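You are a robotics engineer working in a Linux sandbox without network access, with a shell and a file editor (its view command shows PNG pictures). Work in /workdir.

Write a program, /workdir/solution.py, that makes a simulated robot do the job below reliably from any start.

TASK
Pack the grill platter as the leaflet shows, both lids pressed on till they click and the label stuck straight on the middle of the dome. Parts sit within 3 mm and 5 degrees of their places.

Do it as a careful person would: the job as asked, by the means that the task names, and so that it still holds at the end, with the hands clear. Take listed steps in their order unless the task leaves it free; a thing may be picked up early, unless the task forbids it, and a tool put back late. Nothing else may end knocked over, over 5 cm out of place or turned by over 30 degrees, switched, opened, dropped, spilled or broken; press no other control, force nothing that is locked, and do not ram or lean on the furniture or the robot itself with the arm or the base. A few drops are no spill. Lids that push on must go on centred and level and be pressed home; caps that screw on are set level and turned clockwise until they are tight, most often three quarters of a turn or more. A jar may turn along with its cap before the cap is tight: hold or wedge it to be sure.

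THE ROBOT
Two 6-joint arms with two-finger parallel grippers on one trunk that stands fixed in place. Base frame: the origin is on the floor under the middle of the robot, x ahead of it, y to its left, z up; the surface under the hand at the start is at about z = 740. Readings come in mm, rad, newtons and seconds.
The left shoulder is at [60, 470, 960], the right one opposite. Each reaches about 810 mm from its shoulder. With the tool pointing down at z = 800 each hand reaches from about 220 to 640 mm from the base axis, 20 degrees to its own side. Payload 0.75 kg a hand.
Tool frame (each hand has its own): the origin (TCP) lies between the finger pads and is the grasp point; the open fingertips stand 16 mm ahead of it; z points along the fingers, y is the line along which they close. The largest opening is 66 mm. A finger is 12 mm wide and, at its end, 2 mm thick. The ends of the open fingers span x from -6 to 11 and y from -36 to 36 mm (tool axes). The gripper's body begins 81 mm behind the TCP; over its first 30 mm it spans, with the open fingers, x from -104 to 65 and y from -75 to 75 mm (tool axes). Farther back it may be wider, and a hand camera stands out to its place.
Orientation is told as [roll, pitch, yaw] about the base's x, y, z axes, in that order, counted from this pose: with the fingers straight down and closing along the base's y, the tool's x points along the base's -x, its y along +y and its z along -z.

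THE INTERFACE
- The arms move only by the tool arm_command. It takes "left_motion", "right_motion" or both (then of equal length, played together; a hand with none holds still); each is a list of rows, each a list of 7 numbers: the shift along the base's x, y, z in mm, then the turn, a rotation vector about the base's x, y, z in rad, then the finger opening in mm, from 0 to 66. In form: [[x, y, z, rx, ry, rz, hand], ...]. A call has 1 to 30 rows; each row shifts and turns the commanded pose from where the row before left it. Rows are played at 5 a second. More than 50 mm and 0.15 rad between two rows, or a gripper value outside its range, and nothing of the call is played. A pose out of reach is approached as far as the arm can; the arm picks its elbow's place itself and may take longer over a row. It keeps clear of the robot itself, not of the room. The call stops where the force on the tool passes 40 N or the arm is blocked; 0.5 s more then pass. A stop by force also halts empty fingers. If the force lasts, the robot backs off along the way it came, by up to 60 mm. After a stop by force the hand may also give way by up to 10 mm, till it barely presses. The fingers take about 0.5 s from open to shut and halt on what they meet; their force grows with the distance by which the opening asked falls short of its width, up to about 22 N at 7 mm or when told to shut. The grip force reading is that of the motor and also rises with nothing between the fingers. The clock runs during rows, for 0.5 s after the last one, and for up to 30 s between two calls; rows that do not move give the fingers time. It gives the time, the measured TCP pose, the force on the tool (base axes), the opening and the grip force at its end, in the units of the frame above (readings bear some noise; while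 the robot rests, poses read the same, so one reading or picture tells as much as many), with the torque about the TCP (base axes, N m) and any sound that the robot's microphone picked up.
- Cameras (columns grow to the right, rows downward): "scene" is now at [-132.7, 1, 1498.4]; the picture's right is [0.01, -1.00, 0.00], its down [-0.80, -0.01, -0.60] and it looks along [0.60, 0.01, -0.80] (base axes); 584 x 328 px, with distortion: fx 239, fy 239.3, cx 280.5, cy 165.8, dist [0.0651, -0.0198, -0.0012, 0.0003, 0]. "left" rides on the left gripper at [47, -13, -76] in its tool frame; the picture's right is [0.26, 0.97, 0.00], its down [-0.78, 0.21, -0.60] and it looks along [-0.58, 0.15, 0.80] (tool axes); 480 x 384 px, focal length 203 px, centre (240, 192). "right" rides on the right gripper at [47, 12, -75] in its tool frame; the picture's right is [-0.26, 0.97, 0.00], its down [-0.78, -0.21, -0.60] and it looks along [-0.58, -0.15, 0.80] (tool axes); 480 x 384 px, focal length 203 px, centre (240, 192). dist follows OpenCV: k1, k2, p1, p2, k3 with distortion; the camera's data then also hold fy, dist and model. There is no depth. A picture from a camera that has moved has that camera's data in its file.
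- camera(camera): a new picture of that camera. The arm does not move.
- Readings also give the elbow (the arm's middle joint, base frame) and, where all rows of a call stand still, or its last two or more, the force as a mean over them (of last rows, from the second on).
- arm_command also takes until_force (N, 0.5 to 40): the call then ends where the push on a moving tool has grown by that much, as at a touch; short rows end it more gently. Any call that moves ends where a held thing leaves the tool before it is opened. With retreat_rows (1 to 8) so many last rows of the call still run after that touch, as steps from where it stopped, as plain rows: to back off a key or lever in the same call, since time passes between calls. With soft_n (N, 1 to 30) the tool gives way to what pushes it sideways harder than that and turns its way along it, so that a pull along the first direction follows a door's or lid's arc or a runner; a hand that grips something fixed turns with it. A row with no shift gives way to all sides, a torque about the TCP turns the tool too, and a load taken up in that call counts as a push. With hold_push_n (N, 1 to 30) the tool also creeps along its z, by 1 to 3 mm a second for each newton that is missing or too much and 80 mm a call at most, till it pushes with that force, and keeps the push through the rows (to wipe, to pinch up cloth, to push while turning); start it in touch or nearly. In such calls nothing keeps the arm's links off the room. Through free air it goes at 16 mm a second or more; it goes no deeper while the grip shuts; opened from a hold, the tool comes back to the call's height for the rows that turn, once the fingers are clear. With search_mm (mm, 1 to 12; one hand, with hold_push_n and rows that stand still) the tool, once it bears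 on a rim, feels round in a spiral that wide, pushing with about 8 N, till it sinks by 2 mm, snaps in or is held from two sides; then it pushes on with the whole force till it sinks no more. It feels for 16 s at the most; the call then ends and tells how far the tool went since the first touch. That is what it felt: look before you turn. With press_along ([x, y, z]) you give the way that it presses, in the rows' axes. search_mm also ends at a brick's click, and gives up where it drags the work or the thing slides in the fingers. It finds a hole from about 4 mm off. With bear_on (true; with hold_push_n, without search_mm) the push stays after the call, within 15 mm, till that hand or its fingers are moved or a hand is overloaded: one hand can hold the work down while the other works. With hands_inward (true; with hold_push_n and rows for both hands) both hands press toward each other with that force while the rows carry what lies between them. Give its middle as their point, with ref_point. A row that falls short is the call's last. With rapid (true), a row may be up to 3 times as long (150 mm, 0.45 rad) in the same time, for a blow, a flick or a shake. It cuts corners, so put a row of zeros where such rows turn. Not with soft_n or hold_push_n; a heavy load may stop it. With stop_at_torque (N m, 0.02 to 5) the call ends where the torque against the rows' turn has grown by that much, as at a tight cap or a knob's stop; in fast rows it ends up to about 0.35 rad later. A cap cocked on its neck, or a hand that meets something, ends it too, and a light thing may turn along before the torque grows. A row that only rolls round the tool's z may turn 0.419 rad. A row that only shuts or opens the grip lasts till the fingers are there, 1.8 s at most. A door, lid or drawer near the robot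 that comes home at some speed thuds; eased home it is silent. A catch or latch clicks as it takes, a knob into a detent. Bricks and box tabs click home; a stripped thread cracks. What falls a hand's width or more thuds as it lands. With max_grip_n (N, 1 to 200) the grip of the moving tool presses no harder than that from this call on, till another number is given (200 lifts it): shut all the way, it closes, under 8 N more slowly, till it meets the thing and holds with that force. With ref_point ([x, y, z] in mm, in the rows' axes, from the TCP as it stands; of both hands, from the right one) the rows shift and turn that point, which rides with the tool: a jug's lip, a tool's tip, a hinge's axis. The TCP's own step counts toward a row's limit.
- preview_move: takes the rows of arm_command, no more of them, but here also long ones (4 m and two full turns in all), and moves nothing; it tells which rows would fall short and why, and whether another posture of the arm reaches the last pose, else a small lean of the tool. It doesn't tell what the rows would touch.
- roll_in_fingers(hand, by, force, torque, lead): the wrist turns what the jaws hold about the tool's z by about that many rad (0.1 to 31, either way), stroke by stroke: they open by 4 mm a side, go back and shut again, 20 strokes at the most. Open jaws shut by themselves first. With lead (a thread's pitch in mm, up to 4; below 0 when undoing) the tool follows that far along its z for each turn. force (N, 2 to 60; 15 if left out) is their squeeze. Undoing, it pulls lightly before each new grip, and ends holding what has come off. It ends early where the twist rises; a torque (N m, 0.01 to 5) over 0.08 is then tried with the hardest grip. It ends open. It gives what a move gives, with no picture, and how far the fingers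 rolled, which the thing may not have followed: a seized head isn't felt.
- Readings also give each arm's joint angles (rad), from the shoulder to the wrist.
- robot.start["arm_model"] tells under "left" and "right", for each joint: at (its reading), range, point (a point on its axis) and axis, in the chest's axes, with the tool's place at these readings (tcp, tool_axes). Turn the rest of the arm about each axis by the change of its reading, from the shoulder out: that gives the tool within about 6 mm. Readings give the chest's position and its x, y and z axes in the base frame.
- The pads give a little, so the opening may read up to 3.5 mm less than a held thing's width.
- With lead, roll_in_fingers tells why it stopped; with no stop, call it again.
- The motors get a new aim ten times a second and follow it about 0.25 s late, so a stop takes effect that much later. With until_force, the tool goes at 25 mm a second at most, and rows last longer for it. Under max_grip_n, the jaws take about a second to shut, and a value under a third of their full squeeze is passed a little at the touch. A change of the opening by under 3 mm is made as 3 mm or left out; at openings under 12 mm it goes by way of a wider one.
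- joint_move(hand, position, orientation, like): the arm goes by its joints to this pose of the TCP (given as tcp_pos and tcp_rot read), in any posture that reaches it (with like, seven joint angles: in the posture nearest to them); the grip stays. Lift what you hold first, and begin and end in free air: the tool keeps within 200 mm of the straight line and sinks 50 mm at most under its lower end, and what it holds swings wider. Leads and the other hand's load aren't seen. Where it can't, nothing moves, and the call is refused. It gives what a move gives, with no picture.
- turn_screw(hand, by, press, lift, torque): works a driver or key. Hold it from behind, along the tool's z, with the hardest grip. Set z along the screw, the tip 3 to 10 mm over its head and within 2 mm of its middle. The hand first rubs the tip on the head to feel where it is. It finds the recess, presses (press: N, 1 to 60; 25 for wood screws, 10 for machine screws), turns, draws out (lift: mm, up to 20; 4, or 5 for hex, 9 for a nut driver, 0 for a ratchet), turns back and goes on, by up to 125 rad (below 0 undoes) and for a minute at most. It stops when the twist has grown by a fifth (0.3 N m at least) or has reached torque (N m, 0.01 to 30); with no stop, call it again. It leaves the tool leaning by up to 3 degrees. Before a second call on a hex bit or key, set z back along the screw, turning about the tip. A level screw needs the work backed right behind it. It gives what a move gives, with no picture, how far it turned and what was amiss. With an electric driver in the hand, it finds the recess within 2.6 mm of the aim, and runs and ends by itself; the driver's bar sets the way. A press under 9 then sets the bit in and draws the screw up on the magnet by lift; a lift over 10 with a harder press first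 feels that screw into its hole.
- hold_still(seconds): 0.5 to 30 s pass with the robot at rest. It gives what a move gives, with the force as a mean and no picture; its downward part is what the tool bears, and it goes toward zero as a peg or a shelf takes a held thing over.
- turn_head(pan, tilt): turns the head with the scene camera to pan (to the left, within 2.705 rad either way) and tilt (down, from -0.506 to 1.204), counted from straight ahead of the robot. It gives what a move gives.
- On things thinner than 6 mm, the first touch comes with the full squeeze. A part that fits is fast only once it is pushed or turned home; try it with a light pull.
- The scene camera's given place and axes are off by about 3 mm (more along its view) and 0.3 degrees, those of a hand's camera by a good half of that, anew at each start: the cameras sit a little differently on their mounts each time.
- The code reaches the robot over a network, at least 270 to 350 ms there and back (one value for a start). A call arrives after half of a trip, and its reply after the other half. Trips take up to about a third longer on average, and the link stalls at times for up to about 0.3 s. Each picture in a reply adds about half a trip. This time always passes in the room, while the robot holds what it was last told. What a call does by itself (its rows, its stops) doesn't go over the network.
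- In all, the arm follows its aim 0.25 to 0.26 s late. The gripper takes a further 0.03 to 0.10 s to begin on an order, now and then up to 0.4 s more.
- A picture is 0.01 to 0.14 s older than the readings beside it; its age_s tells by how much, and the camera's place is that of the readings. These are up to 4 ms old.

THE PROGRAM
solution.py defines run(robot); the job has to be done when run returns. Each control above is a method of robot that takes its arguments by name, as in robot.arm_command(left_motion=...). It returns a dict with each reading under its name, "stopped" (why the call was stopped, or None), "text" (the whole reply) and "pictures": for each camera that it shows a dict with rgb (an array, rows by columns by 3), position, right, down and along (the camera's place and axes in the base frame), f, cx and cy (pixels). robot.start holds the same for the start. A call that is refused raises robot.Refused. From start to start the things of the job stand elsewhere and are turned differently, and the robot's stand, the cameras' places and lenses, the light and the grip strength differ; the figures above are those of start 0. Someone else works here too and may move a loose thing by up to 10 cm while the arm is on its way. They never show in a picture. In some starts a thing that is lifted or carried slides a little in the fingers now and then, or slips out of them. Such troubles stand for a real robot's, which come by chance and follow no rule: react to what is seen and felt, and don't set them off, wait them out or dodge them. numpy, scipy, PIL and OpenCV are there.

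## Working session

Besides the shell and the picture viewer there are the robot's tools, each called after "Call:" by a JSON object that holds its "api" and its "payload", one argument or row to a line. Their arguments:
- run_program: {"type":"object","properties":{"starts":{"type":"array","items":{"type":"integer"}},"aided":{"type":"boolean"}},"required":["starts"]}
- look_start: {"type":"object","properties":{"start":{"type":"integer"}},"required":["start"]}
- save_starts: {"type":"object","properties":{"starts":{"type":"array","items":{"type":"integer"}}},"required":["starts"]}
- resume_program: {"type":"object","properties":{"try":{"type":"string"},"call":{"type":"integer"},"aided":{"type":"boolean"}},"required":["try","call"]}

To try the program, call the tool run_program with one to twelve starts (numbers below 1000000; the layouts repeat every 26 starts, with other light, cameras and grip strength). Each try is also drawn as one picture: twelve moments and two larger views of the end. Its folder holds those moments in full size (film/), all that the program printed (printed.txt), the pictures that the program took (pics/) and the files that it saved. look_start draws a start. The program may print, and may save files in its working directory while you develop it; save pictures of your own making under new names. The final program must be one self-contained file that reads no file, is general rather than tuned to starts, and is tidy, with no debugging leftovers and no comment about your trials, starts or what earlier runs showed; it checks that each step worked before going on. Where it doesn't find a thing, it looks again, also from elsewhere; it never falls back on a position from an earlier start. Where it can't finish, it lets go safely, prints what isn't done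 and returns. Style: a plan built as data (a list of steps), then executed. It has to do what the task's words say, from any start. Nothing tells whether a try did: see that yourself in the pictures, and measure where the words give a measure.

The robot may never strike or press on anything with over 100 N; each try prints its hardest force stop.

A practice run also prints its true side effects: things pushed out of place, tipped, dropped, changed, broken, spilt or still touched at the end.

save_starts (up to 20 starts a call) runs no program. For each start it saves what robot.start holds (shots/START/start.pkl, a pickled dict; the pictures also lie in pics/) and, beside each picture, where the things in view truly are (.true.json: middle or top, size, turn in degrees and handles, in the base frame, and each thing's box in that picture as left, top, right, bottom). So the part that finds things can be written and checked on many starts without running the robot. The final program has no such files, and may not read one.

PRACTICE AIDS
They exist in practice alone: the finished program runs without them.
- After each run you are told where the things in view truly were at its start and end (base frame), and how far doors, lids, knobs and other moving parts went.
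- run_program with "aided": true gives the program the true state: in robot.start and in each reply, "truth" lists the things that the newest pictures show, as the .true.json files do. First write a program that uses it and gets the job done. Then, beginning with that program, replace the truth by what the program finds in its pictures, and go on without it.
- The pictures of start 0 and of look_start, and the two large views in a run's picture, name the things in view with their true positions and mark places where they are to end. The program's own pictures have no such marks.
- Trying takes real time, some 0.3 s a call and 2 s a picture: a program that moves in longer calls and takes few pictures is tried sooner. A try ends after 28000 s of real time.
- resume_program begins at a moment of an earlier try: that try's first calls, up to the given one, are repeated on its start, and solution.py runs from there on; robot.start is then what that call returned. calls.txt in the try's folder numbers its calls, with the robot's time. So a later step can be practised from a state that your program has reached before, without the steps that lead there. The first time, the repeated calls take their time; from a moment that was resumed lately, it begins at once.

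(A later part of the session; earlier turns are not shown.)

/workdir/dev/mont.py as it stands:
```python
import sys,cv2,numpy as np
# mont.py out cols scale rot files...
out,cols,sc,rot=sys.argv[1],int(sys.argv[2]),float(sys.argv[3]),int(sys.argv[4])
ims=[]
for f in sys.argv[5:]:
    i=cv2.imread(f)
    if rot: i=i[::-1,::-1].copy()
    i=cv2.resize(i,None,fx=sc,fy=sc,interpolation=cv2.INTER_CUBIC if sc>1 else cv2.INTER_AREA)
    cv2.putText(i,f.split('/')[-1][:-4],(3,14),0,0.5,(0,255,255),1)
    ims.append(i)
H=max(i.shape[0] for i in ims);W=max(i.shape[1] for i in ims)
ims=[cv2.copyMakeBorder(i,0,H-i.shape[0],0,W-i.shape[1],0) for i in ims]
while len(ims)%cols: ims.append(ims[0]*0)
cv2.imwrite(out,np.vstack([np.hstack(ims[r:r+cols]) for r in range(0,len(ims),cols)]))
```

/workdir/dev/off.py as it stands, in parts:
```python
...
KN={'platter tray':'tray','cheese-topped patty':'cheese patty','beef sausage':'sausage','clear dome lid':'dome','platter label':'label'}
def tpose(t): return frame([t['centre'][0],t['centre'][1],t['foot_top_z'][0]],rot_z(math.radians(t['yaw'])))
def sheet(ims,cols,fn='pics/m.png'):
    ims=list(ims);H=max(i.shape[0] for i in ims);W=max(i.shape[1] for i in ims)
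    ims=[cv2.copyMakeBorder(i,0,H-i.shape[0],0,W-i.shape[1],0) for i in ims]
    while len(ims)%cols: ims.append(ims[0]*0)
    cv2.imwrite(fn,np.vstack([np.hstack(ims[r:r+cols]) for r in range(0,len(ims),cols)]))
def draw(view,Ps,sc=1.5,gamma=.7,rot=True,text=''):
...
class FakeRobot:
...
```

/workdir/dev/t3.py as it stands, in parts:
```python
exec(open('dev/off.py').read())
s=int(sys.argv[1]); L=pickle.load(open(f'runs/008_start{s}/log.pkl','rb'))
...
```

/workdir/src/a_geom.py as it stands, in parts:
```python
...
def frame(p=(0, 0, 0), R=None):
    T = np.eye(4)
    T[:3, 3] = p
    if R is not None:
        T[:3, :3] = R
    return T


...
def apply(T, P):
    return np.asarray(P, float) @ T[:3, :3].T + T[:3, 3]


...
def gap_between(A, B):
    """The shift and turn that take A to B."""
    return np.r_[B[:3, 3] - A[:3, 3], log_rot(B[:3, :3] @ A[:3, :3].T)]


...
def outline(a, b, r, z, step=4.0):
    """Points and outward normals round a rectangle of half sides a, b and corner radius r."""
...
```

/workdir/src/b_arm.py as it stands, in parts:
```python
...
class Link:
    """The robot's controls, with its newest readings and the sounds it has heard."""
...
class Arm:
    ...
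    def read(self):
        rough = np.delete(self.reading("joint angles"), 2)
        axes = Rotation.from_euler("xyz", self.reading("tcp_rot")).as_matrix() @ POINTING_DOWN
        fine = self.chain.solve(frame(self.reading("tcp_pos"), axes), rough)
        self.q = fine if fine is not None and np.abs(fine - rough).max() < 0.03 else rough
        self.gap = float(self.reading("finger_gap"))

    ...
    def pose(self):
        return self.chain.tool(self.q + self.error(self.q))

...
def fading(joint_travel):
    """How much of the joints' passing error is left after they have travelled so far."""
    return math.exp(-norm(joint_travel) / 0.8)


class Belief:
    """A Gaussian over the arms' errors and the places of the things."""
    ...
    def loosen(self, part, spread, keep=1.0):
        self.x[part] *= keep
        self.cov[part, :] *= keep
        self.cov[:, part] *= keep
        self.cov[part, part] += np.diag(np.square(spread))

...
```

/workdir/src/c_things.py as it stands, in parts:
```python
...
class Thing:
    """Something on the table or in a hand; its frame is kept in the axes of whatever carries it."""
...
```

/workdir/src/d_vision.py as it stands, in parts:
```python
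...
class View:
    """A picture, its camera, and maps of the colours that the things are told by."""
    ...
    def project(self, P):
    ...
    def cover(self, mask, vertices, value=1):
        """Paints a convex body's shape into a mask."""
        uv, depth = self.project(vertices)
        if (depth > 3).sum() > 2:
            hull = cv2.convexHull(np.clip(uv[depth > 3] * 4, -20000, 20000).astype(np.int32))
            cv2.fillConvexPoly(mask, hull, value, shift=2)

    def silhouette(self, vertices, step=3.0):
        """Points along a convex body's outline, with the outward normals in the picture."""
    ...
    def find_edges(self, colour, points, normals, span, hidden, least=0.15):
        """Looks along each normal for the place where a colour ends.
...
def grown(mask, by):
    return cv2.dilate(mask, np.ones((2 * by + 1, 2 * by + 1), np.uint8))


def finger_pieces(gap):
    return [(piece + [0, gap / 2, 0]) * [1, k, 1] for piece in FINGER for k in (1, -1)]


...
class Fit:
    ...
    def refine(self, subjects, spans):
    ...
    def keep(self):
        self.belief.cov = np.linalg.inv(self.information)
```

View /workdir/start0/pics/000_scene.png

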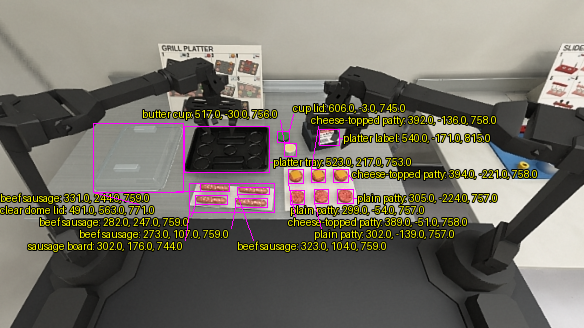

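```bash
cd /workdir && ls runs/006_start0/pics runs/006_start0/film; cat dev/v1.py; cat dev/e4.py | head -60; python3 -c "
import pickle
s=pickle.load(open('shots/0/start.pkl','rb'))
print(s.keys()); print(s['text']); print(s['arm_model']['left'])"; ls shots/0 shots/0/pics; cat shots/0/pics/*scene.true.json | head -c 3000
```

```text
runs/006_start0/film:
00_0s.png
01_5s.png
02_13s.png
03_18s.png
04_23s.png
05_30s.png
06_30s.png
07_35s.png
08_42s.png
09_47s.png
10_53s.png
11_53s.png

runs/006_start0/pics:
000_left.json
000_left.png
000_right.json
000_right.png
000_scene.json
000_scene.png
004_right.json
004_right.png
007_right.json
007_right.png
009_right.json
009_right.png
011_right.json
011_right.png
014_right.json
014_right.png
017_right.json
017_right.png
020_right.json
020_right.png
023_right.json
023_right.png
026_left.json
026_left.png
029_left.json
029_left.png
031_left.json
031_left.png
033_left.json
033_left.png
036_left.json
036_left.png
040_left.json
040_left.png
042_left.json
042_left.png
045_left.json
045_left.png
047_left.json
047_left.png
import numpy as np, cv2, math, pickle
from scipy.spatial.transform import Rotation as Rot
class Cam:
    def __init__(s,pic):
        s.rgb=pic['rgb']; s.p=np.array(pic['position'],float)
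        M=np.array([pic['right'],pic['down'],pic['along']],float).T; u,_,vt=np.linalg.svd(M); s.R=u@vt
        s.f=pic['f']; s.c=np.array([pic['cx'],pic['cy']])
        s.p0,s.R0=s.p.copy(),s.R.copy()
    def proj(s,P):
        X=(P-s.p)@s.R; return s.c+s.f*X[...,:2]/np.maximum(X[...,2:],1),X[...,2]
    def plane(s,uv,z):
        d=np.concatenate([(np.asarray(uv,float)-s.c)/s.f,np.ones(np.shape(uv)[:-1]+(1,))],-1)@s.R.T
        return s.p+d*((z-s.p[2])/d[...,2:])
def rrect(a,b,r,z,step=6.):
    P=[];N=[]
    for k,(sx,sy) in enumerate(((1,1),(-1,1),(-1,-1),(1,-1))):
        c=np.array([sx*(a-r),sy*(b-r)]); n=max(2,int(r*1.57/step)+1)
        for t in (np.arange(n)+.5)/n:
            an=(k+t)*math.pi/2; d=np.array([math.cos(an),math.sin(an)]); P.append(c+r*d); N.append(d)
        an=(k+1)*math.pi/2; d=np.round([math.cos(an),math.sin(an)]); sx2,sy2=((1,1),(-1,1),(-1,-1),(1,-1))[(k+1)%4]
        c2=np.array([sx2*(a-r),sy2*(b-r)]); n=int(np.linalg.norm(c2-c)/step)
        for t in (np.arange(n)+.5)/max(n,1): P.append(c+(c2-c)*t+r*d); N.append(d)
    P=np.array(P);N=np.array(N)
    return np.c_[P,np.full(len(P),z)],np.c_[N,np.zeros(len(N))]
def Rz(a): c,s=math.cos(a),math.sin(a); return np.array([[c,-s,0],[s,c,0],[0,0,1]])
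def samp(img,uv): return cv2.remap(img,uv[...,0].astype(np.float32),uv[...,1].astype(np.float32),cv2.INTER_LINEAR,borderMode=cv2.BORDER_REPLICATE)
def rectify(cam,c,yaw,z,a,b,s=3):
    X,Y=np.meshgrid(np.arange(-a,a,1/s),-np.arange(-b,b,1/s))
    P=np.stack([X,Y,0*X],-1)@Rz(yaw).T+[c[0],c[1],z]
    uv,_=cam.proj(P); return cv2.remap(cam.rgb,uv[...,0].astype(np.float32),uv[...,1].astype(np.float32),cv2.INTER_CUBIC)
def draw(cam,Ps,sc=2,gamma=1,rot=True):
    im=(255*(cam.rgb[...,::-1]/255.)**gamma).astype(np.uint8); im=cv2.resize(im,None,fx=sc,fy=sc,interpolation=cv2.INTER_CUBIC)
    for P,col in Ps:
        uv,d=cam.proj(P)
        for u in uv[d>5]:
            u=(u+.5)*sc-.5
            if 0<=u[0]<im.shape[1]-1 and 0<=u[1]<im.shape[0]-1: im[int(u[1]+.5),int(u[0]+.5)]=col
    return im[::-1,::-1].copy() if rot else im
def sheet(ims,cols,fn='pics/m.png'):
    H=max(i.shape[0] for i in ims);W=max(i.shape[1] for i in ims)
    ims=[cv2.copyMakeBorder(i,0,H-i.shape[0],0,W-i.shape[1],0) for i in ims]
    while len(ims)%cols: ims.append(ims[0]*0)
    cv2.imwrite(fn,np.vstack([np.hstack(ims[r:r+cols]) for r in range(0,len(ims),cols)]))
def ring(r,z,n=36):
    a=np.arange(n)*2*math.pi/n; return np.c_[r*np.cos(a),r*np.sin(a),np.full(n,z)]
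def capsule():
    P=[]
    for x,r in ((43,12),(47,11.3),(50,9.7),(53,6.6),(54.5,3.4),(55,0.5)):
        c=ring(r,0,24)
        for sx in(1,-1): P.append(np.c_[np.full(24,sx*x),c[:,0],np.maximum(c[:,1]+11,0)])
    return np.vstack(P)
SH={'patty':np.vstack([ring(23.5,0),ring(25.5,3),ring(26,9),ring(25.5,15),ring(23.5,18)]),'saus':capsule(),
    'lid':np.vstack([ring(28,0),ring(28,11)]),'butter':ring(22,31),
    'tray':np.vstack([rrect(160,120,14,26,2)[0],rrect(160,120,14,22,2)[0],rrect(146,106,10,0,2)[0]])}
def feats(rgb):
    I=cv2.GaussianBlur(rgb.astype(np.float32),(0,0),0.7)+4; r,g,b=I[...,0],I[...,1],I[...,2]; S=r+g+b
    return {'patty':np.clip((r-b)/S*4,-.1,.6)*1.6,'saus':np.clip((r-b)/S*4,-.1,.6)*1.6,'butter':np.clip((r-b)/S*8,-.1,1),'lid':np.clip((g-r)/S*4,-.1,1),'tray':-np.clip(S/3,40,140)/100}
def silhouette(cam,V,step=3.):
    uv,d=cam.proj(V); ok=d>15
    if ok.sum()<3: return np.zeros((0,3)),np.zeros((0,2))
    V,uv=V[ok],uv[ok]; idx=cv2.convexHull(uv.astype(np.float32),returnPoints=False)[:,0]
    a,b=idx,np.roll(idx,-1); e=uv[b]-uv[a]; ln=np.linalg.norm(e,axis=1)+1e-9; cum=np.r_[0,np.cumsum(ln)]
    t=np.arange(step/2,cum[-1],step); k=np.searchsorted(cum,t)-1; f=(t-cum[k])/ln[k]
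    da,db=d[ok][a[k]],d[ok][b[k]]; f=f*da/(f*da+(1-f)*db)
    P=V[a[k]]+(V[b[k]]-V[a[k]])*f[:,None]; n=np.c_[e[k,1],-e[k,0]]/ln[k,None]
    if len(t) and ((uv[a[k]]-uv.mean(0))*n).sum()<0: n=-n
    return P,n
def search(img,mask,uv,n,rng,minc=0.12):
    t=np.arange(-rng-1.5,rng+1.6,0.5); U=uv[:,None]+n[:,None]*t[None,:,None]
    if len(uv)==0: return np.zeros(0),np.zeros(0,bool)
    pr=samp(img,U); m=cv2.remap(mask,U[...,0].astype(np.float32),U[...,1].astype(np.float32),cv2.INTER_NEAREST,borderValue=1)
    g=pr[:,:-4]-pr[:,4:]; tt=t[2:-2]; sc=g*(1-0.5*(tt/(rng+1))**2); k=np.clip(sc.argmax(1),1,len(tt)-2); i=np.arange(len(uv))
    a,b,c=g[i,k-1],g[i,k],g[i,k+1]; off=np.clip(0.5*(a-c)/np.minimum(a-2*b+c,-1e-6),-1,1)*0.5
    return tt[k]+off,(b>minc)&(m[:,2:-2][i,k]==0)&(m[:,len(t)//2]==0)
def fit(cam,objs,mask,rngs=(30,20,12,7,4,3,2),sp=15,sr=.1):
    F=feats(cam.rgb)
    for rng in rngs:
        Ps=[];Ns=[];Ts=[]
        for k,V in objs:
            P,n=silhouette(cam,V); uv,_=cam.proj(P); v=(uv>0).all(1)&(uv<[480,384]).all(1); P,n,uv=P[v],n[v],uv[v]
            o,ok=search(F[k],mask,uv,n,rng); Ps.append(P[ok]);Ns.append(n[ok]);Ts.append((uv+n*o[:,None])[ok])
        P,n,T=map(np.vstack,(Ps,Ns,Ts))
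        for it in range(5):
            uv,d=cam.proj(P); r=((T-uv)*n).sum(1); X=(P-cam.p)@cam.R
            G=np.c_[n*cam.f/d[:,None],-(n*X[:,:2]).sum(1)*cam.f/d**2]@cam.R.T
            J=np.c_[-G,-np.cross(P-cam.p,G)]; s=max(rng/4,.6); w=1/(1+(r/s)**2)/s**2
            W=np.diag([1/sp**2]*3+[1/sr**2]*3); e=np.r_[cam.p-cam.p0,Rot.from_matrix(cam.R@cam.R0.T).as_rotvec()]
            H=J.T@(J*w[:,None])+W; dx=np.linalg.solve(H,J.T@(w*r)-W@e)
            cam.p=cam.p+dx[:3]; cam.R=Rot.from_rotvec(dx[3:]).as_matrix()@cam.R
    cam.cov=np.linalg.inv(H); return len(r),np.median(np.abs(r))
KIND={'plain patty':'patty','cheese-topped patty':'patty','beef sausage':'saus','cup lid':'lid','butter cup':'butter','platter tray':'tray'}
def truthobjs(tr):
    return [(KIND[t['name']],SH[KIND[t['name']]]@Rz(math.radians(t['yaw'])).T+[t['centre'][0],t['centre'][1],t['foot_top_z'][0]]) for t in tr if t['name'] in KIND]
def fmask(cams):
    m=np.max([c.rgb.mean(2) for c in cams],0)<95
    return cv2.dilate(m.astype(np.uint8),np.ones((7,7),np.uint8))
def run(robot):
    x=X(robot); rng=np.random.default_rng(1)
    try:
        x.sync('left',[380,250,950],[0,0,0]); x.sync('right',[330,-300,950],[0,0,0])
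        for h,p,rpy in (('left',[330,170,880],[0,0.0,-0.2]),('left',[500,200,860],[0,-0.3,-0.6]),('right',[330,-130,870],[0,0,0.3])):
            if h=='right': x.go('left',[350,400,1000],[0,0,0])
            x.go(h,p,rpy); q0=x.qc[h].copy()
            amp=np.array([.03,.03,.04,.08,.08,.08])
            seq=[.5,1,.9,.8,.7,.6,.5,.4,.2,0,-.25,-.5,-1,-.9,-.8,-.7,-.6,-.5,-.4,-.2,0,.25,.26,.27,.28,.3]
            for i,k in enumerate(seq):
                x.goq(h,q0+amp*k,tag='tri')
                if i in(1,5,9,12,16,20): x.cam(h)
            for i in range(3): x.rec(robot.hold_still(seconds=1),'hold')
            x.go(h,np.array(p)+[0,0,80],rpy)
    finally: x.save()
dict_keys(['stopped', 'text', 't', 'left_tcp_pos', 'left_tcp_rot', 'left_contact_force', 'left_moment', 'left_finger_gap', 'left_gripper_force', 'left_joint angles', 'left_elbow', 'right_tcp_pos', 'right_tcp_rot', 'right_contact_force', 'right_moment', 'right_finger_gap', 'right_gripper_force', 'right_joint angles', 'right_elbow', 'chest position', 'chest axes', 'head pan, tilt', 'pictures', 'arm_model'])
t: 0.0
left_tcp_pos: [407.2, 193.2, 974.2]
left_tcp_rot: [0.009, 0.008, -0.002]
left_contact_force: [-0.9, 0.4, -0.5]
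left_moment: [0.02, 0.01, 0.0]
left_finger_gap: 66.0
left_gripper_force: 0.0
left_joint angles: [0.674, 0.321, 0.0, 1.422, 0.0, 1.41, 0.672]
left_elbow: [178.0, 376.0, 1225.9]
right_tcp_pos: [325.0, -139.9, 1010.2]
right_tcp_rot: [-0.01, 0.009, 0.002]
right_contact_force: [0.0, -0.1, -0.6]
right_moment: [0.02, -0.02, 0.02]
right_finger_gap: 66.0
right_gripper_force: 0.0
right_joint angles: [0.894, 0.234, 0.0, 1.431, 0.0, 1.491, 0.892]
right_elbow: [140.0, -371.0, 1238.0]
chest position: [0.2, -0.0, 959.9]
chest axes: [[1.0, 0.0, 0.0], [0.0, 1.0, 0.0], [0.0, 0.0, 1.0]]
head pan, tilt: [0.014, 0.922]
{'at': [0.67335, 0.32132, 0.0, 1.42297, -0.0007, 1.41092, 0.6716], 'range': [[-3.05433, 3.05433], [-1.81514, 1.22173], [0.0, 0.0], [0.03491, 3.10669], [-3.05433, 3.05433], [-1.8326, 2.19911], [-3.05433, 3.05433]], 'point': [[60.0, 470.0, -48.0], [60.0, 470.0, 0.0], [60.0, 470.0, 0.0], [178.2, 375.7, 265.8], [332.2, 252.8, 231.3], [409.2, 191.4, 214.1], [408.1, 192.4, 109.3]], 'axis': [[0.0, 0.0, -1.0], [0.6236, 0.7817, 0.0], [0.0, 0.0, 0.0], [0.6236, 0.7817, 0.0], [-0.77, 0.6143, 0.1726], [0.6237, 0.7816, 0.0007], [0.0103, -0.0091, 0.9999]], 'slides': [False, False, False, False, False, False, False], 'tcp': [407.2, 193.2, 14.3], 'tool_axes': [[-1.0, 0.0011, 0.0095], [0.0012, 1.0, 0.0091], [-0.0095, 0.0091, -0.9999]]}
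shots/0:
pics
start.pkl

shots/0/pics:
000_left.json
000_left.png
000_left.true.json
000_right.json
000_right.png
000_right.true.json
000_scene.json
000_scene.png
000_scene.true.json
{"time_s": 0.0, "things": [{"name": "platter tray", "centre": [523.0, 217.0, 753.0], "size": [320.0, 240.0, 26.0], "yaw": -88.0, "tilt": 0, "foot_top_z": [740.0, 766.0], "box": [184, 126, 269, 172]}, {"name": "plain patty", "centre": [299.0, -54.0, 757.0], "size": [52.0, 52.0, 18.0], "yaw": -88.0, "tilt": 0, "foot_top_z": [748.0, 766.0], "box": [290, 190, 304, 204]}, {"name": "cheese-topped patty", "centre": [389.0, -51.0, 758.0], "size": [52.0, 52.0, 20.0], "yaw": -88.0, "tilt": 0, "foot_top_z": [748.0, 768.0], "box": [288, 169, 303, 183]}, {"name": "plain patty", "centre": [302.0, -139.0, 757.0], "size": [52.0, 52.0, 18.0], "yaw": -88.0, "tilt": 0, "foot_top_z": [748.0, 766.0], "box": [314, 189, 328, 203]}, {"name": "cheese-topped patty", "centre": [392.0, -136.0, 758.0], "size": [52.0, 52.0, 20.0], "yaw": -88.0, "tilt": 0, "foot_top_z": [748.0, 768.0], "box": [311, 169, 325, 182]}, {"name": "plain patty", "centre": [305.0, -224.0, 757.0], "size": [52.0, 52.0, 18.0], "yaw": -88.0, "tilt": 0, "foot_top_z": [748.0, 766.0], "box": [337, 189, 353, 203]}, {"name": "cheese-topped patty", "centre": [394.0, -221.0, 758.0], "size": [52.0, 52.0, 20.0], "yaw": -88.0, "tilt": 0, "foot_top_z": [748.0, 768.0], "box": [333, 169, 348, 182]}, {"name": "beef sausage", "centre": [282.0, 247.0, 759.0], "size": [110.0, 24.0, 23.0], "yaw": -94.0, "tilt": 0, "foot_top_z": [748.0, 771.0], "box": [195, 195, 227, 204]}, {"name": "beef sausage", "centre": [273.0, 107.0, 759.0], "size": [110.0, 24.0, 23.0], "yaw": -94.0, "tilt": 0, "foot_top_z": [748.0, 771.0], "box": [235, 198, 267, 207]}, {"name": "beef sausage", "centre":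 [331.0, 244.0, 759.0], "size": [110.0, 24.0, 23.0], "yaw": -94.0, "tilt": 0, "foot_top_z": [748.0, 771.0], "box": [200, 183, 229, 191]}, {"name": "beef sausage", "centre": [323.0, 104.0, 759.0], "size": [110.0, 24.0, 23.0], "yaw": -94.0, "tilt": 0, "foot_top_z": [748.0, 771.0], "box": [237, 187, 269, 194]}, {"name": "butter cup", "centre": [517.0, -30.0, 756.0], "size": [49.0, 49.0, 32.0], "yaw": -73.0, "tilt": 0, "foot_top_z": [740.0, 772.0], "box": [284, 143, 296, 156]}, {"name": "platter label", "centre": [540.0, -171.0, 815.0], "size": [85.0, 70.0, 0.0], "yaw": -73.0, "tilt": 0, "foot_top_z": [815.0, 816.0], "box": [319, 129, 339, 145]}, {"name": "cup lid", "centre": [606.0, -3.0, 745.0], "size": [56.0, 56.0, 11.0], "yaw": -76.0, "tilt": 0, "foot_top_z": [740.0, 751.0], "box": [277, 131, 289, 142]}, {"name": "clear dome lid", "centre": [491.0, 563.0, 771.0], "size": [330.0, 250.0, 62.0], "yaw": 1.0, "tilt": 0, "foot_top_z": [740.0, 802.0], "box": [93, 123, 183, 192]}, {"name": "sausage board", "centre": [302.0, 176.0, 744.0], "size": [290.0, 90.0, 8.0], "yaw": -94.0, "tilt": 0, "foot_top_z": [740.0, 748.0], "box": [189, 183, 274, 212]}]}
```

```bash
cd /workdir && P=runs/006_start0/pics; python3 dev/mont.py pics/m.png 3 1 1 $P/004_right.png $P/007_right.png $P/009_right.png $P/011_right.png $P/014_right.png $P/017_right.png $P/020_right.png $P/023_right.png $P/026_left.png; python3 dev/mont.py pics/m2.png 3 1 1 $P/029_left.png $P/031_left.png $P/033_left.png $P/036_left.png $P/040_left.png $P/042_left.png $P/045_left.png $P/047_left.png
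```

```text
(no output)
```

View /workdir/pics/m.png

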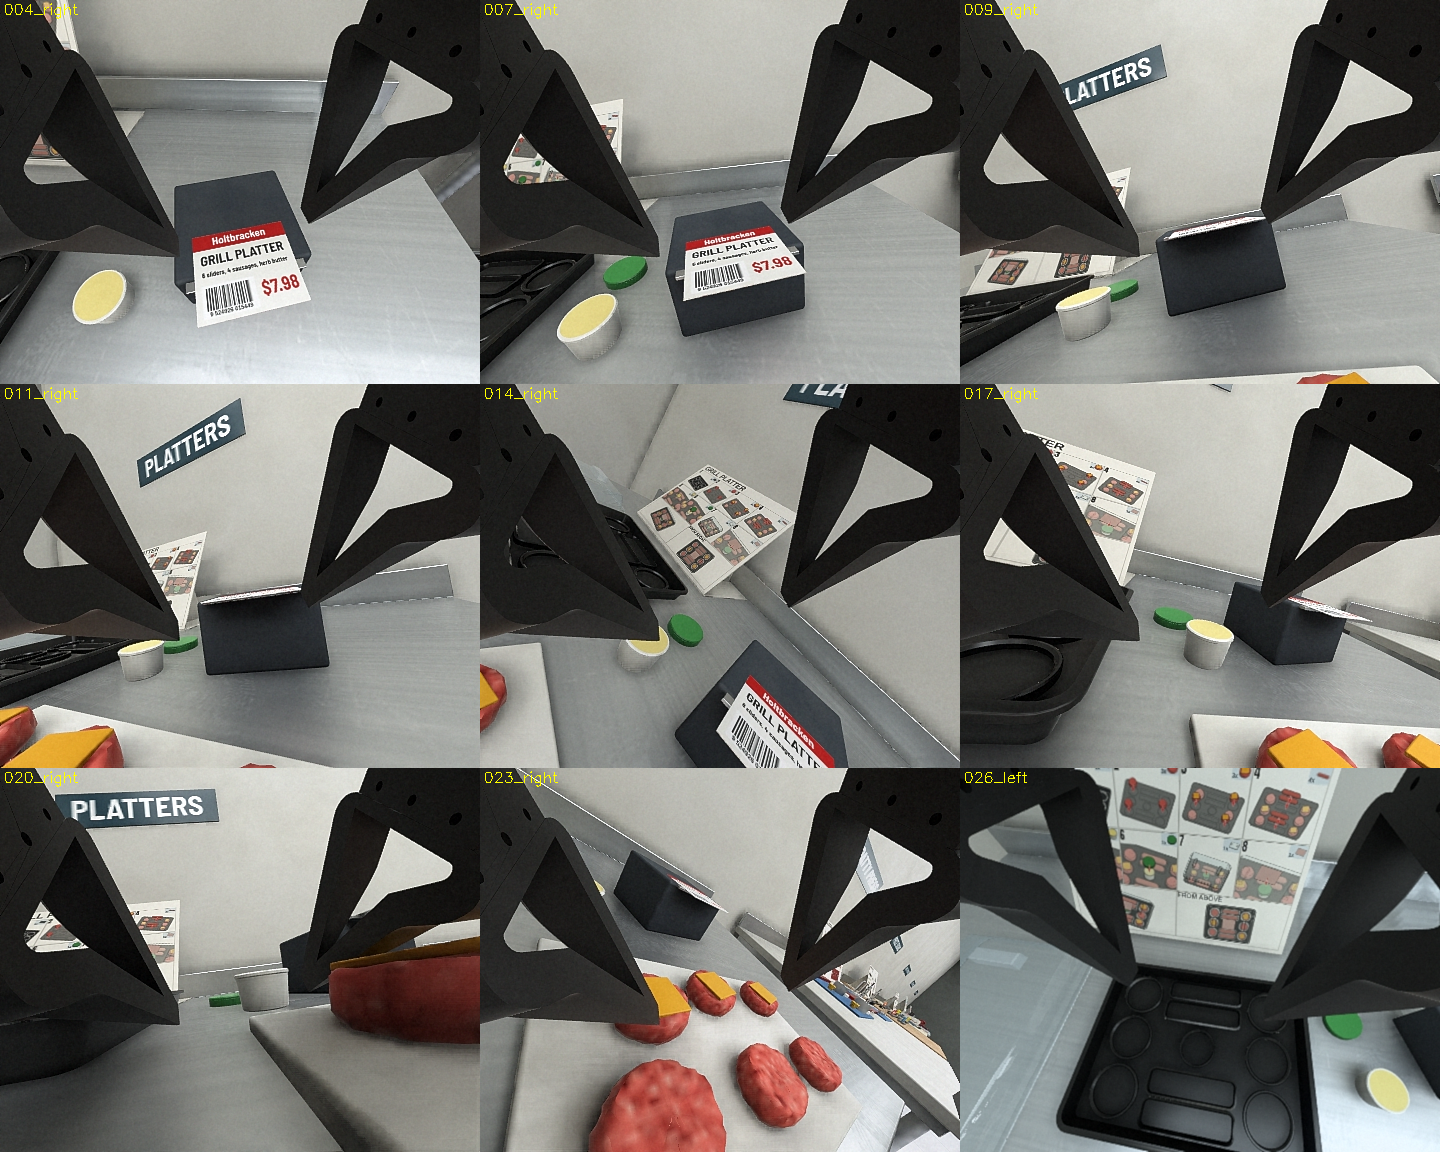

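View /workdir/pics/m2.png

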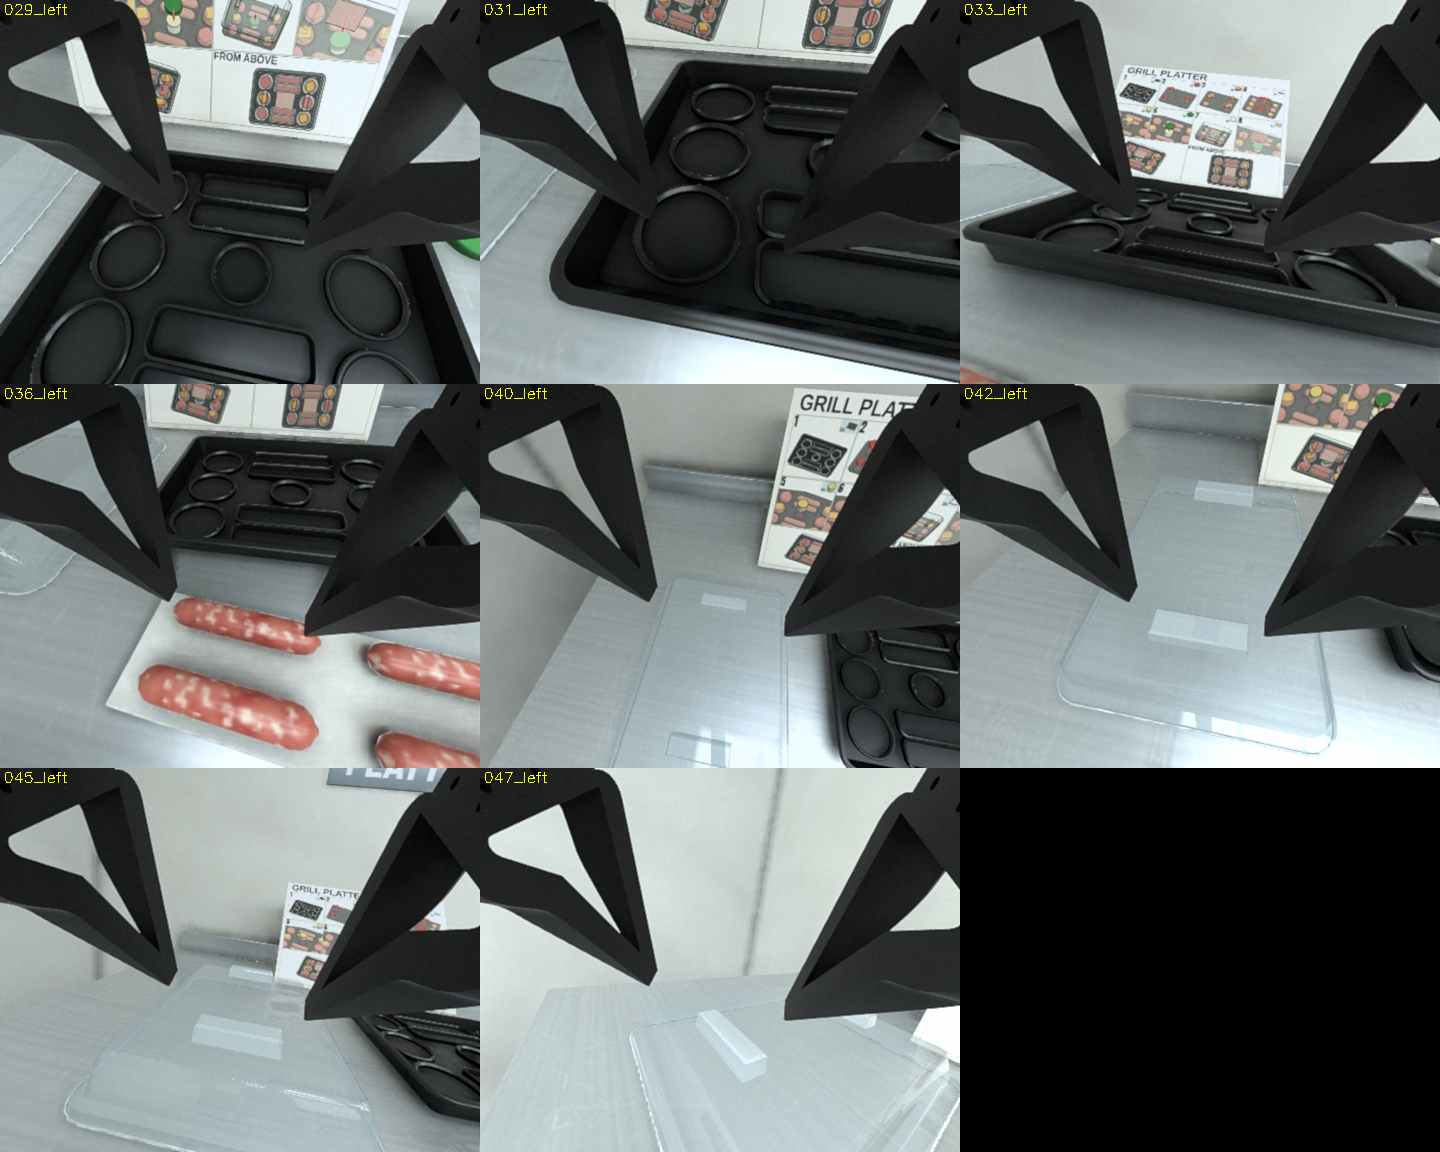

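```bash
cd /workdir && cat > dev/t4.py <<'EOF'
exec(open('dev/off.py').read())
L=pickle.load(open(f'runs/006_start0/log.pkl','rb'))
link=Link(FakeRobot(L[0])); B=Belief(); arms={h:Arm(link,h,B) for h in('left','right')}
things=[]
tr=L[0]['truth']
for t in tr:
    k=KN.get(t['name'],t['name'])
    if k in KINDS: th=Thing(k,B); th.put(tpose(t),RESTING*.4); th.truth=tpose(t); things.append(th)
lab=[t for t in tr if 'label' in t['name']][0]; d=Thing('dispenser',B); TL=tpose(lab); d.put(TL@frame([0,50,-75]),RESTING)
TD=tpose([t for t in tr if 'dome' in t['name']][0])
views=[]
for i,l in enumerate(L):
    for h in l['pictures']:
        if h=='scene': continue
        link.readings=l; a=arms[h]; a.read(); k=fading(a.q-a.seen_at); B.loosen(a.wobble,WOBBLE*math.sqrt(1-k*k)+1e-5,k); a.seen_at=a.q
        v=View(l['pictures'][h],a.camera)
        if i==0:
            f=Fit(a,v,[]); f.refine([None],(14,9,5,3,2)); f.keep()
        for p in finger_pieces(a.gap): v.cover(v.hidden,apply(a.pose,p))
        v.hidden=grown(v.hidden,3)
        before=a.pose; f=Fit(a,v,things,[d]); f.refine(things,(30,20,12,7,4,2.5,2) if i==0 else (12,7,4,2.5,2)); f.keep()
        g=gap_between(before,a.pose); print(len(views),i,h,g[:3],np.degrees(g[3:]),sum(f.support[t][0] for t in things))
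        views.append((i,h,l['pictures'][h],v.pose.copy(),v.hidden))
pickle.dump((views,TL,TD),open('dev/views006.pkl','wb'))
EOF
python3 dev/t4.py
```

```text
0 0 right [ -1.2   9.7   1.0] [  1.8  -2.2   2.5] 433
1 0 left [  1.0   0.9   0.3] [ -0.5   0.5  -4.0] 716Traceback (most recent call last):
  File "/workdir/dev/t4.py", line 15, in <module>
    link.readings=l; a=arms[h]; a.read(); k=fading(a.q-a.seen_at); B.loosen(a.wobble,WOBBLE*math.sqrt(1-k*k)+1e-5,k); a.seen_at=a.q
                                ~~~~~~^^
  File "/workdir/src/b_arm.py", line 47, in read
    rough = np.delete(self.reading("joint angles"), 2)
                      ~~~~~~~~~~~~^^^^^^^^^^^^^^^^
  File "/workdir/src/b_arm.py", line 44, in reading
    return np.array(self.link.readings[f"{self.name}_{what}"], float)
                    ~~~~~~~~~~~~~~~~~~^^^^^^^^^^^^^^^^^^^^^^^
KeyError: 'right_joint angles'
```

```bash
cd /workdir && sed -i 's/link.readings=l; a=arms\[h\]/link.readings=l if "t" in l else [m for m in L[:i] if "t" in m][-1]; a=arms[h]/' dev/t4.py && python3 dev/t4.py
```

```text
0 0 right [ -1.2   9.7   1.0] [  1.8  -2.2   2.5] 433
1 0 left [  1.0   0.9   0.3] [ -0.5   0.5  -4.0] 716
2 2 right [  0.5  -6.3  -2.8] [ -0.4   0.8   0.8] 74
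3 4 right [ -3.3   1.3   0.6] [  0.6  -0.2   0.2] 237
4 6 right [ -0.6   3.3  -0.6] [  0.3  -0.5   0.3] 322
5 8 right [ -0.0  -1.7   0.5] [ -0.6  -0.0   0.0] 377
6 10 right [ -0.0   0.8   0.7] [  0.2   0.0  -0.6] 280
7 13 right [ -0.2   0.0  -1.7] [  0.3  -0.0  -0.3] 169
8 15 right [ -3.3   1.3   0.2] [ -0.2  -0.1   0.1] 110
9 17 right [  2.4   6.1  -0.8] [  1.9  -0.5  -0.2] 245
10 20 left [  0.2  -1.2  -0.4] [  0.1  -0.3   0.1] 480
11 22 left [ -1.0  -0.0  -1.2] [ -0.0  -0.1  -0.1] 612
12 24 left [ -0.6   0.3  -1.7] [ -0.2  -0.6  -0.1] 589
13 26 left [  4.3  -2.4   2.8] [  0.3  -1.1   0.1] 686
14 28 left [  0.1  -0.3  -0.2] [ -0.2   0.2   0.0] 1003
15 31 left [ -2.7  -2.6  -2.5] [ -0.4   1.1  -0.7] 91
16 33 left [  0.6   1.5  -0.2] [  0.3  -0.2   0.1] 23
17 35 left [ -0.5   0.1  -0.0] [ -0.2  -0.1   0.5] 330
18 37 left [  0.0   0.0   0.0] [  0.0   0.0   0.0] 0
```

```bash
cd /workdir && cat > dev/t5.py <<'EOF'
exec(open('dev/off.py').read())
views,TL,TD=pickle.load(open('dev/views006.pkl','rb'))
from scipy.optimize import least_squares
V={k:View(v[2],v[3]) for k,v in enumerate(views)}
for k in V: V[k].hidden=views[k][4]
p=np.array([-52,52,0,95,75.])
def body(p): return apply(TL,box(p[0],p[1],p[2],p[3],-75,p[4]-75))
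lab=apply(TL,box(-42.5,42.5,-35,35,0,0.3))
for span in (14,9,5,3,3):
    obs=[]
    for k in (2,3,4,5,6,7,9):
        v=V[k]; m=v.hidden.copy(); v.cover(m,lab); m=grown(m,2)
        P,n=v.silhouette(body(p)); px,o,s=v.find_edges('dark',P,n,span,m)
        loc=apply(inv(TL),P[s]); u=np.c_[(loc[:,0]-p[0])/(p[1]-p[0]),(loc[:,1]-p[2])/(p[3]-p[2]),(loc[:,2]+75)/p[4]]
        obs.append((v,u,n[s],px[s]))
    def res(p):
        return np.concatenate([((px-v.project(apply(TL,np.c_[p[0]+u[:,0]*(p[1]-p[0]),p[2]+u[:,1]*(p[3]-p[2]),u[:,2]*p[4]-75]))[0])*n).sum(1) for v,u,n,px in obs])
    p=least_squares(res,p,loss='cauchy').x; print(p,np.median(np.abs(res(p))))
def wire(B):
    return np.vstack([B[i]+(B[j]-B[i])*np.linspace(0,1,30)[:,None] for i in range(8) for j in range(i) if bin(i^j).count('1')==1])
sheet([draw(V[k],[(wire(body(p)),(0,255,0)),(wire(lab),(255,0,255))],sc=2.2)[250:750,250:850] for k in (2,3,4,5,6,7)],3)
EOF
python3 dev/t5.py
```

```text
[-58.6  59.2  -1.5 107.0  71.7] 0.36703976682015116
[-58.6  59.3  -1.4 107.1  71.7] 0.37909732047792283
[-58.6  59.3  -1.4 106.9  71.7] 0.36936221221264803
[-58.6  59.3  -1.4 107.0  71.7] 0.36200866823028316
[-58.6  59.3  -1.4 107.0  71.7] 0.3622702262778712
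```

View /workdir/pics/m.png

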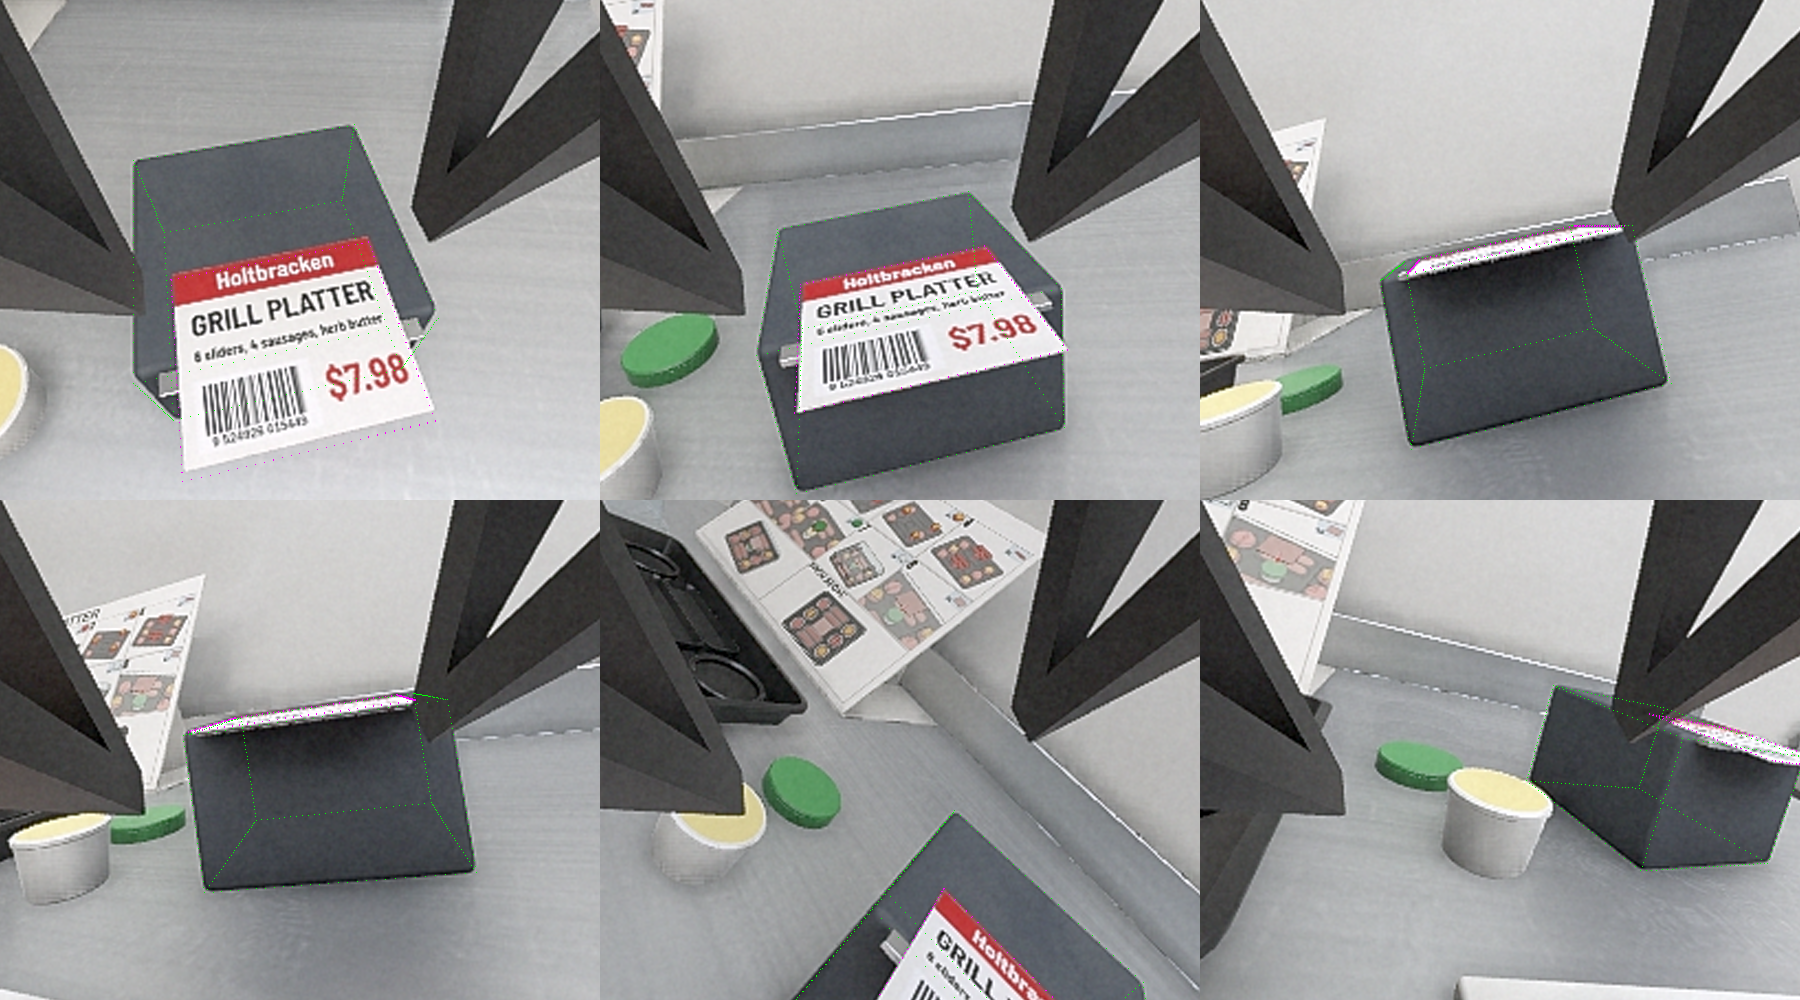

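```bash
cd /workdir && cat > dev/t6.py <<'EOF'
exec(open('dev/off.py').read())
views,TL,TD=pickle.load(open('dev/views006.pkl','rb'))
V={k:View(v[2],v[3]) for k,v in enumerate(views)}
def wire(B):
    return np.vstack([B[i]+(B[j]-B[i])*np.linspace(0,1,20)[:,None] for i in range(8) for j in range(i) if bin(i^j).count('1')==1])
ribs=np.vstack([wire(apply(TD,box(k*110-6,k*110+6,-35,35,50,62))) for k in(1,-1)])
ol=apply(TD,outline(165,125,22,0,8)[0])
ims=[]
for k in (15,16,17,18):
    v=V[k]; v.rgb=np.clip((v.rgb-110)*2.2,0,255)
    ims.append(draw(v,[(ribs,(0,255,0)),(ol,(255,0,255))],sc=2,gamma=1)[200:])
sheet(ims,2)
EOF
python3 dev/t6.py
```

```text
(no output)
```

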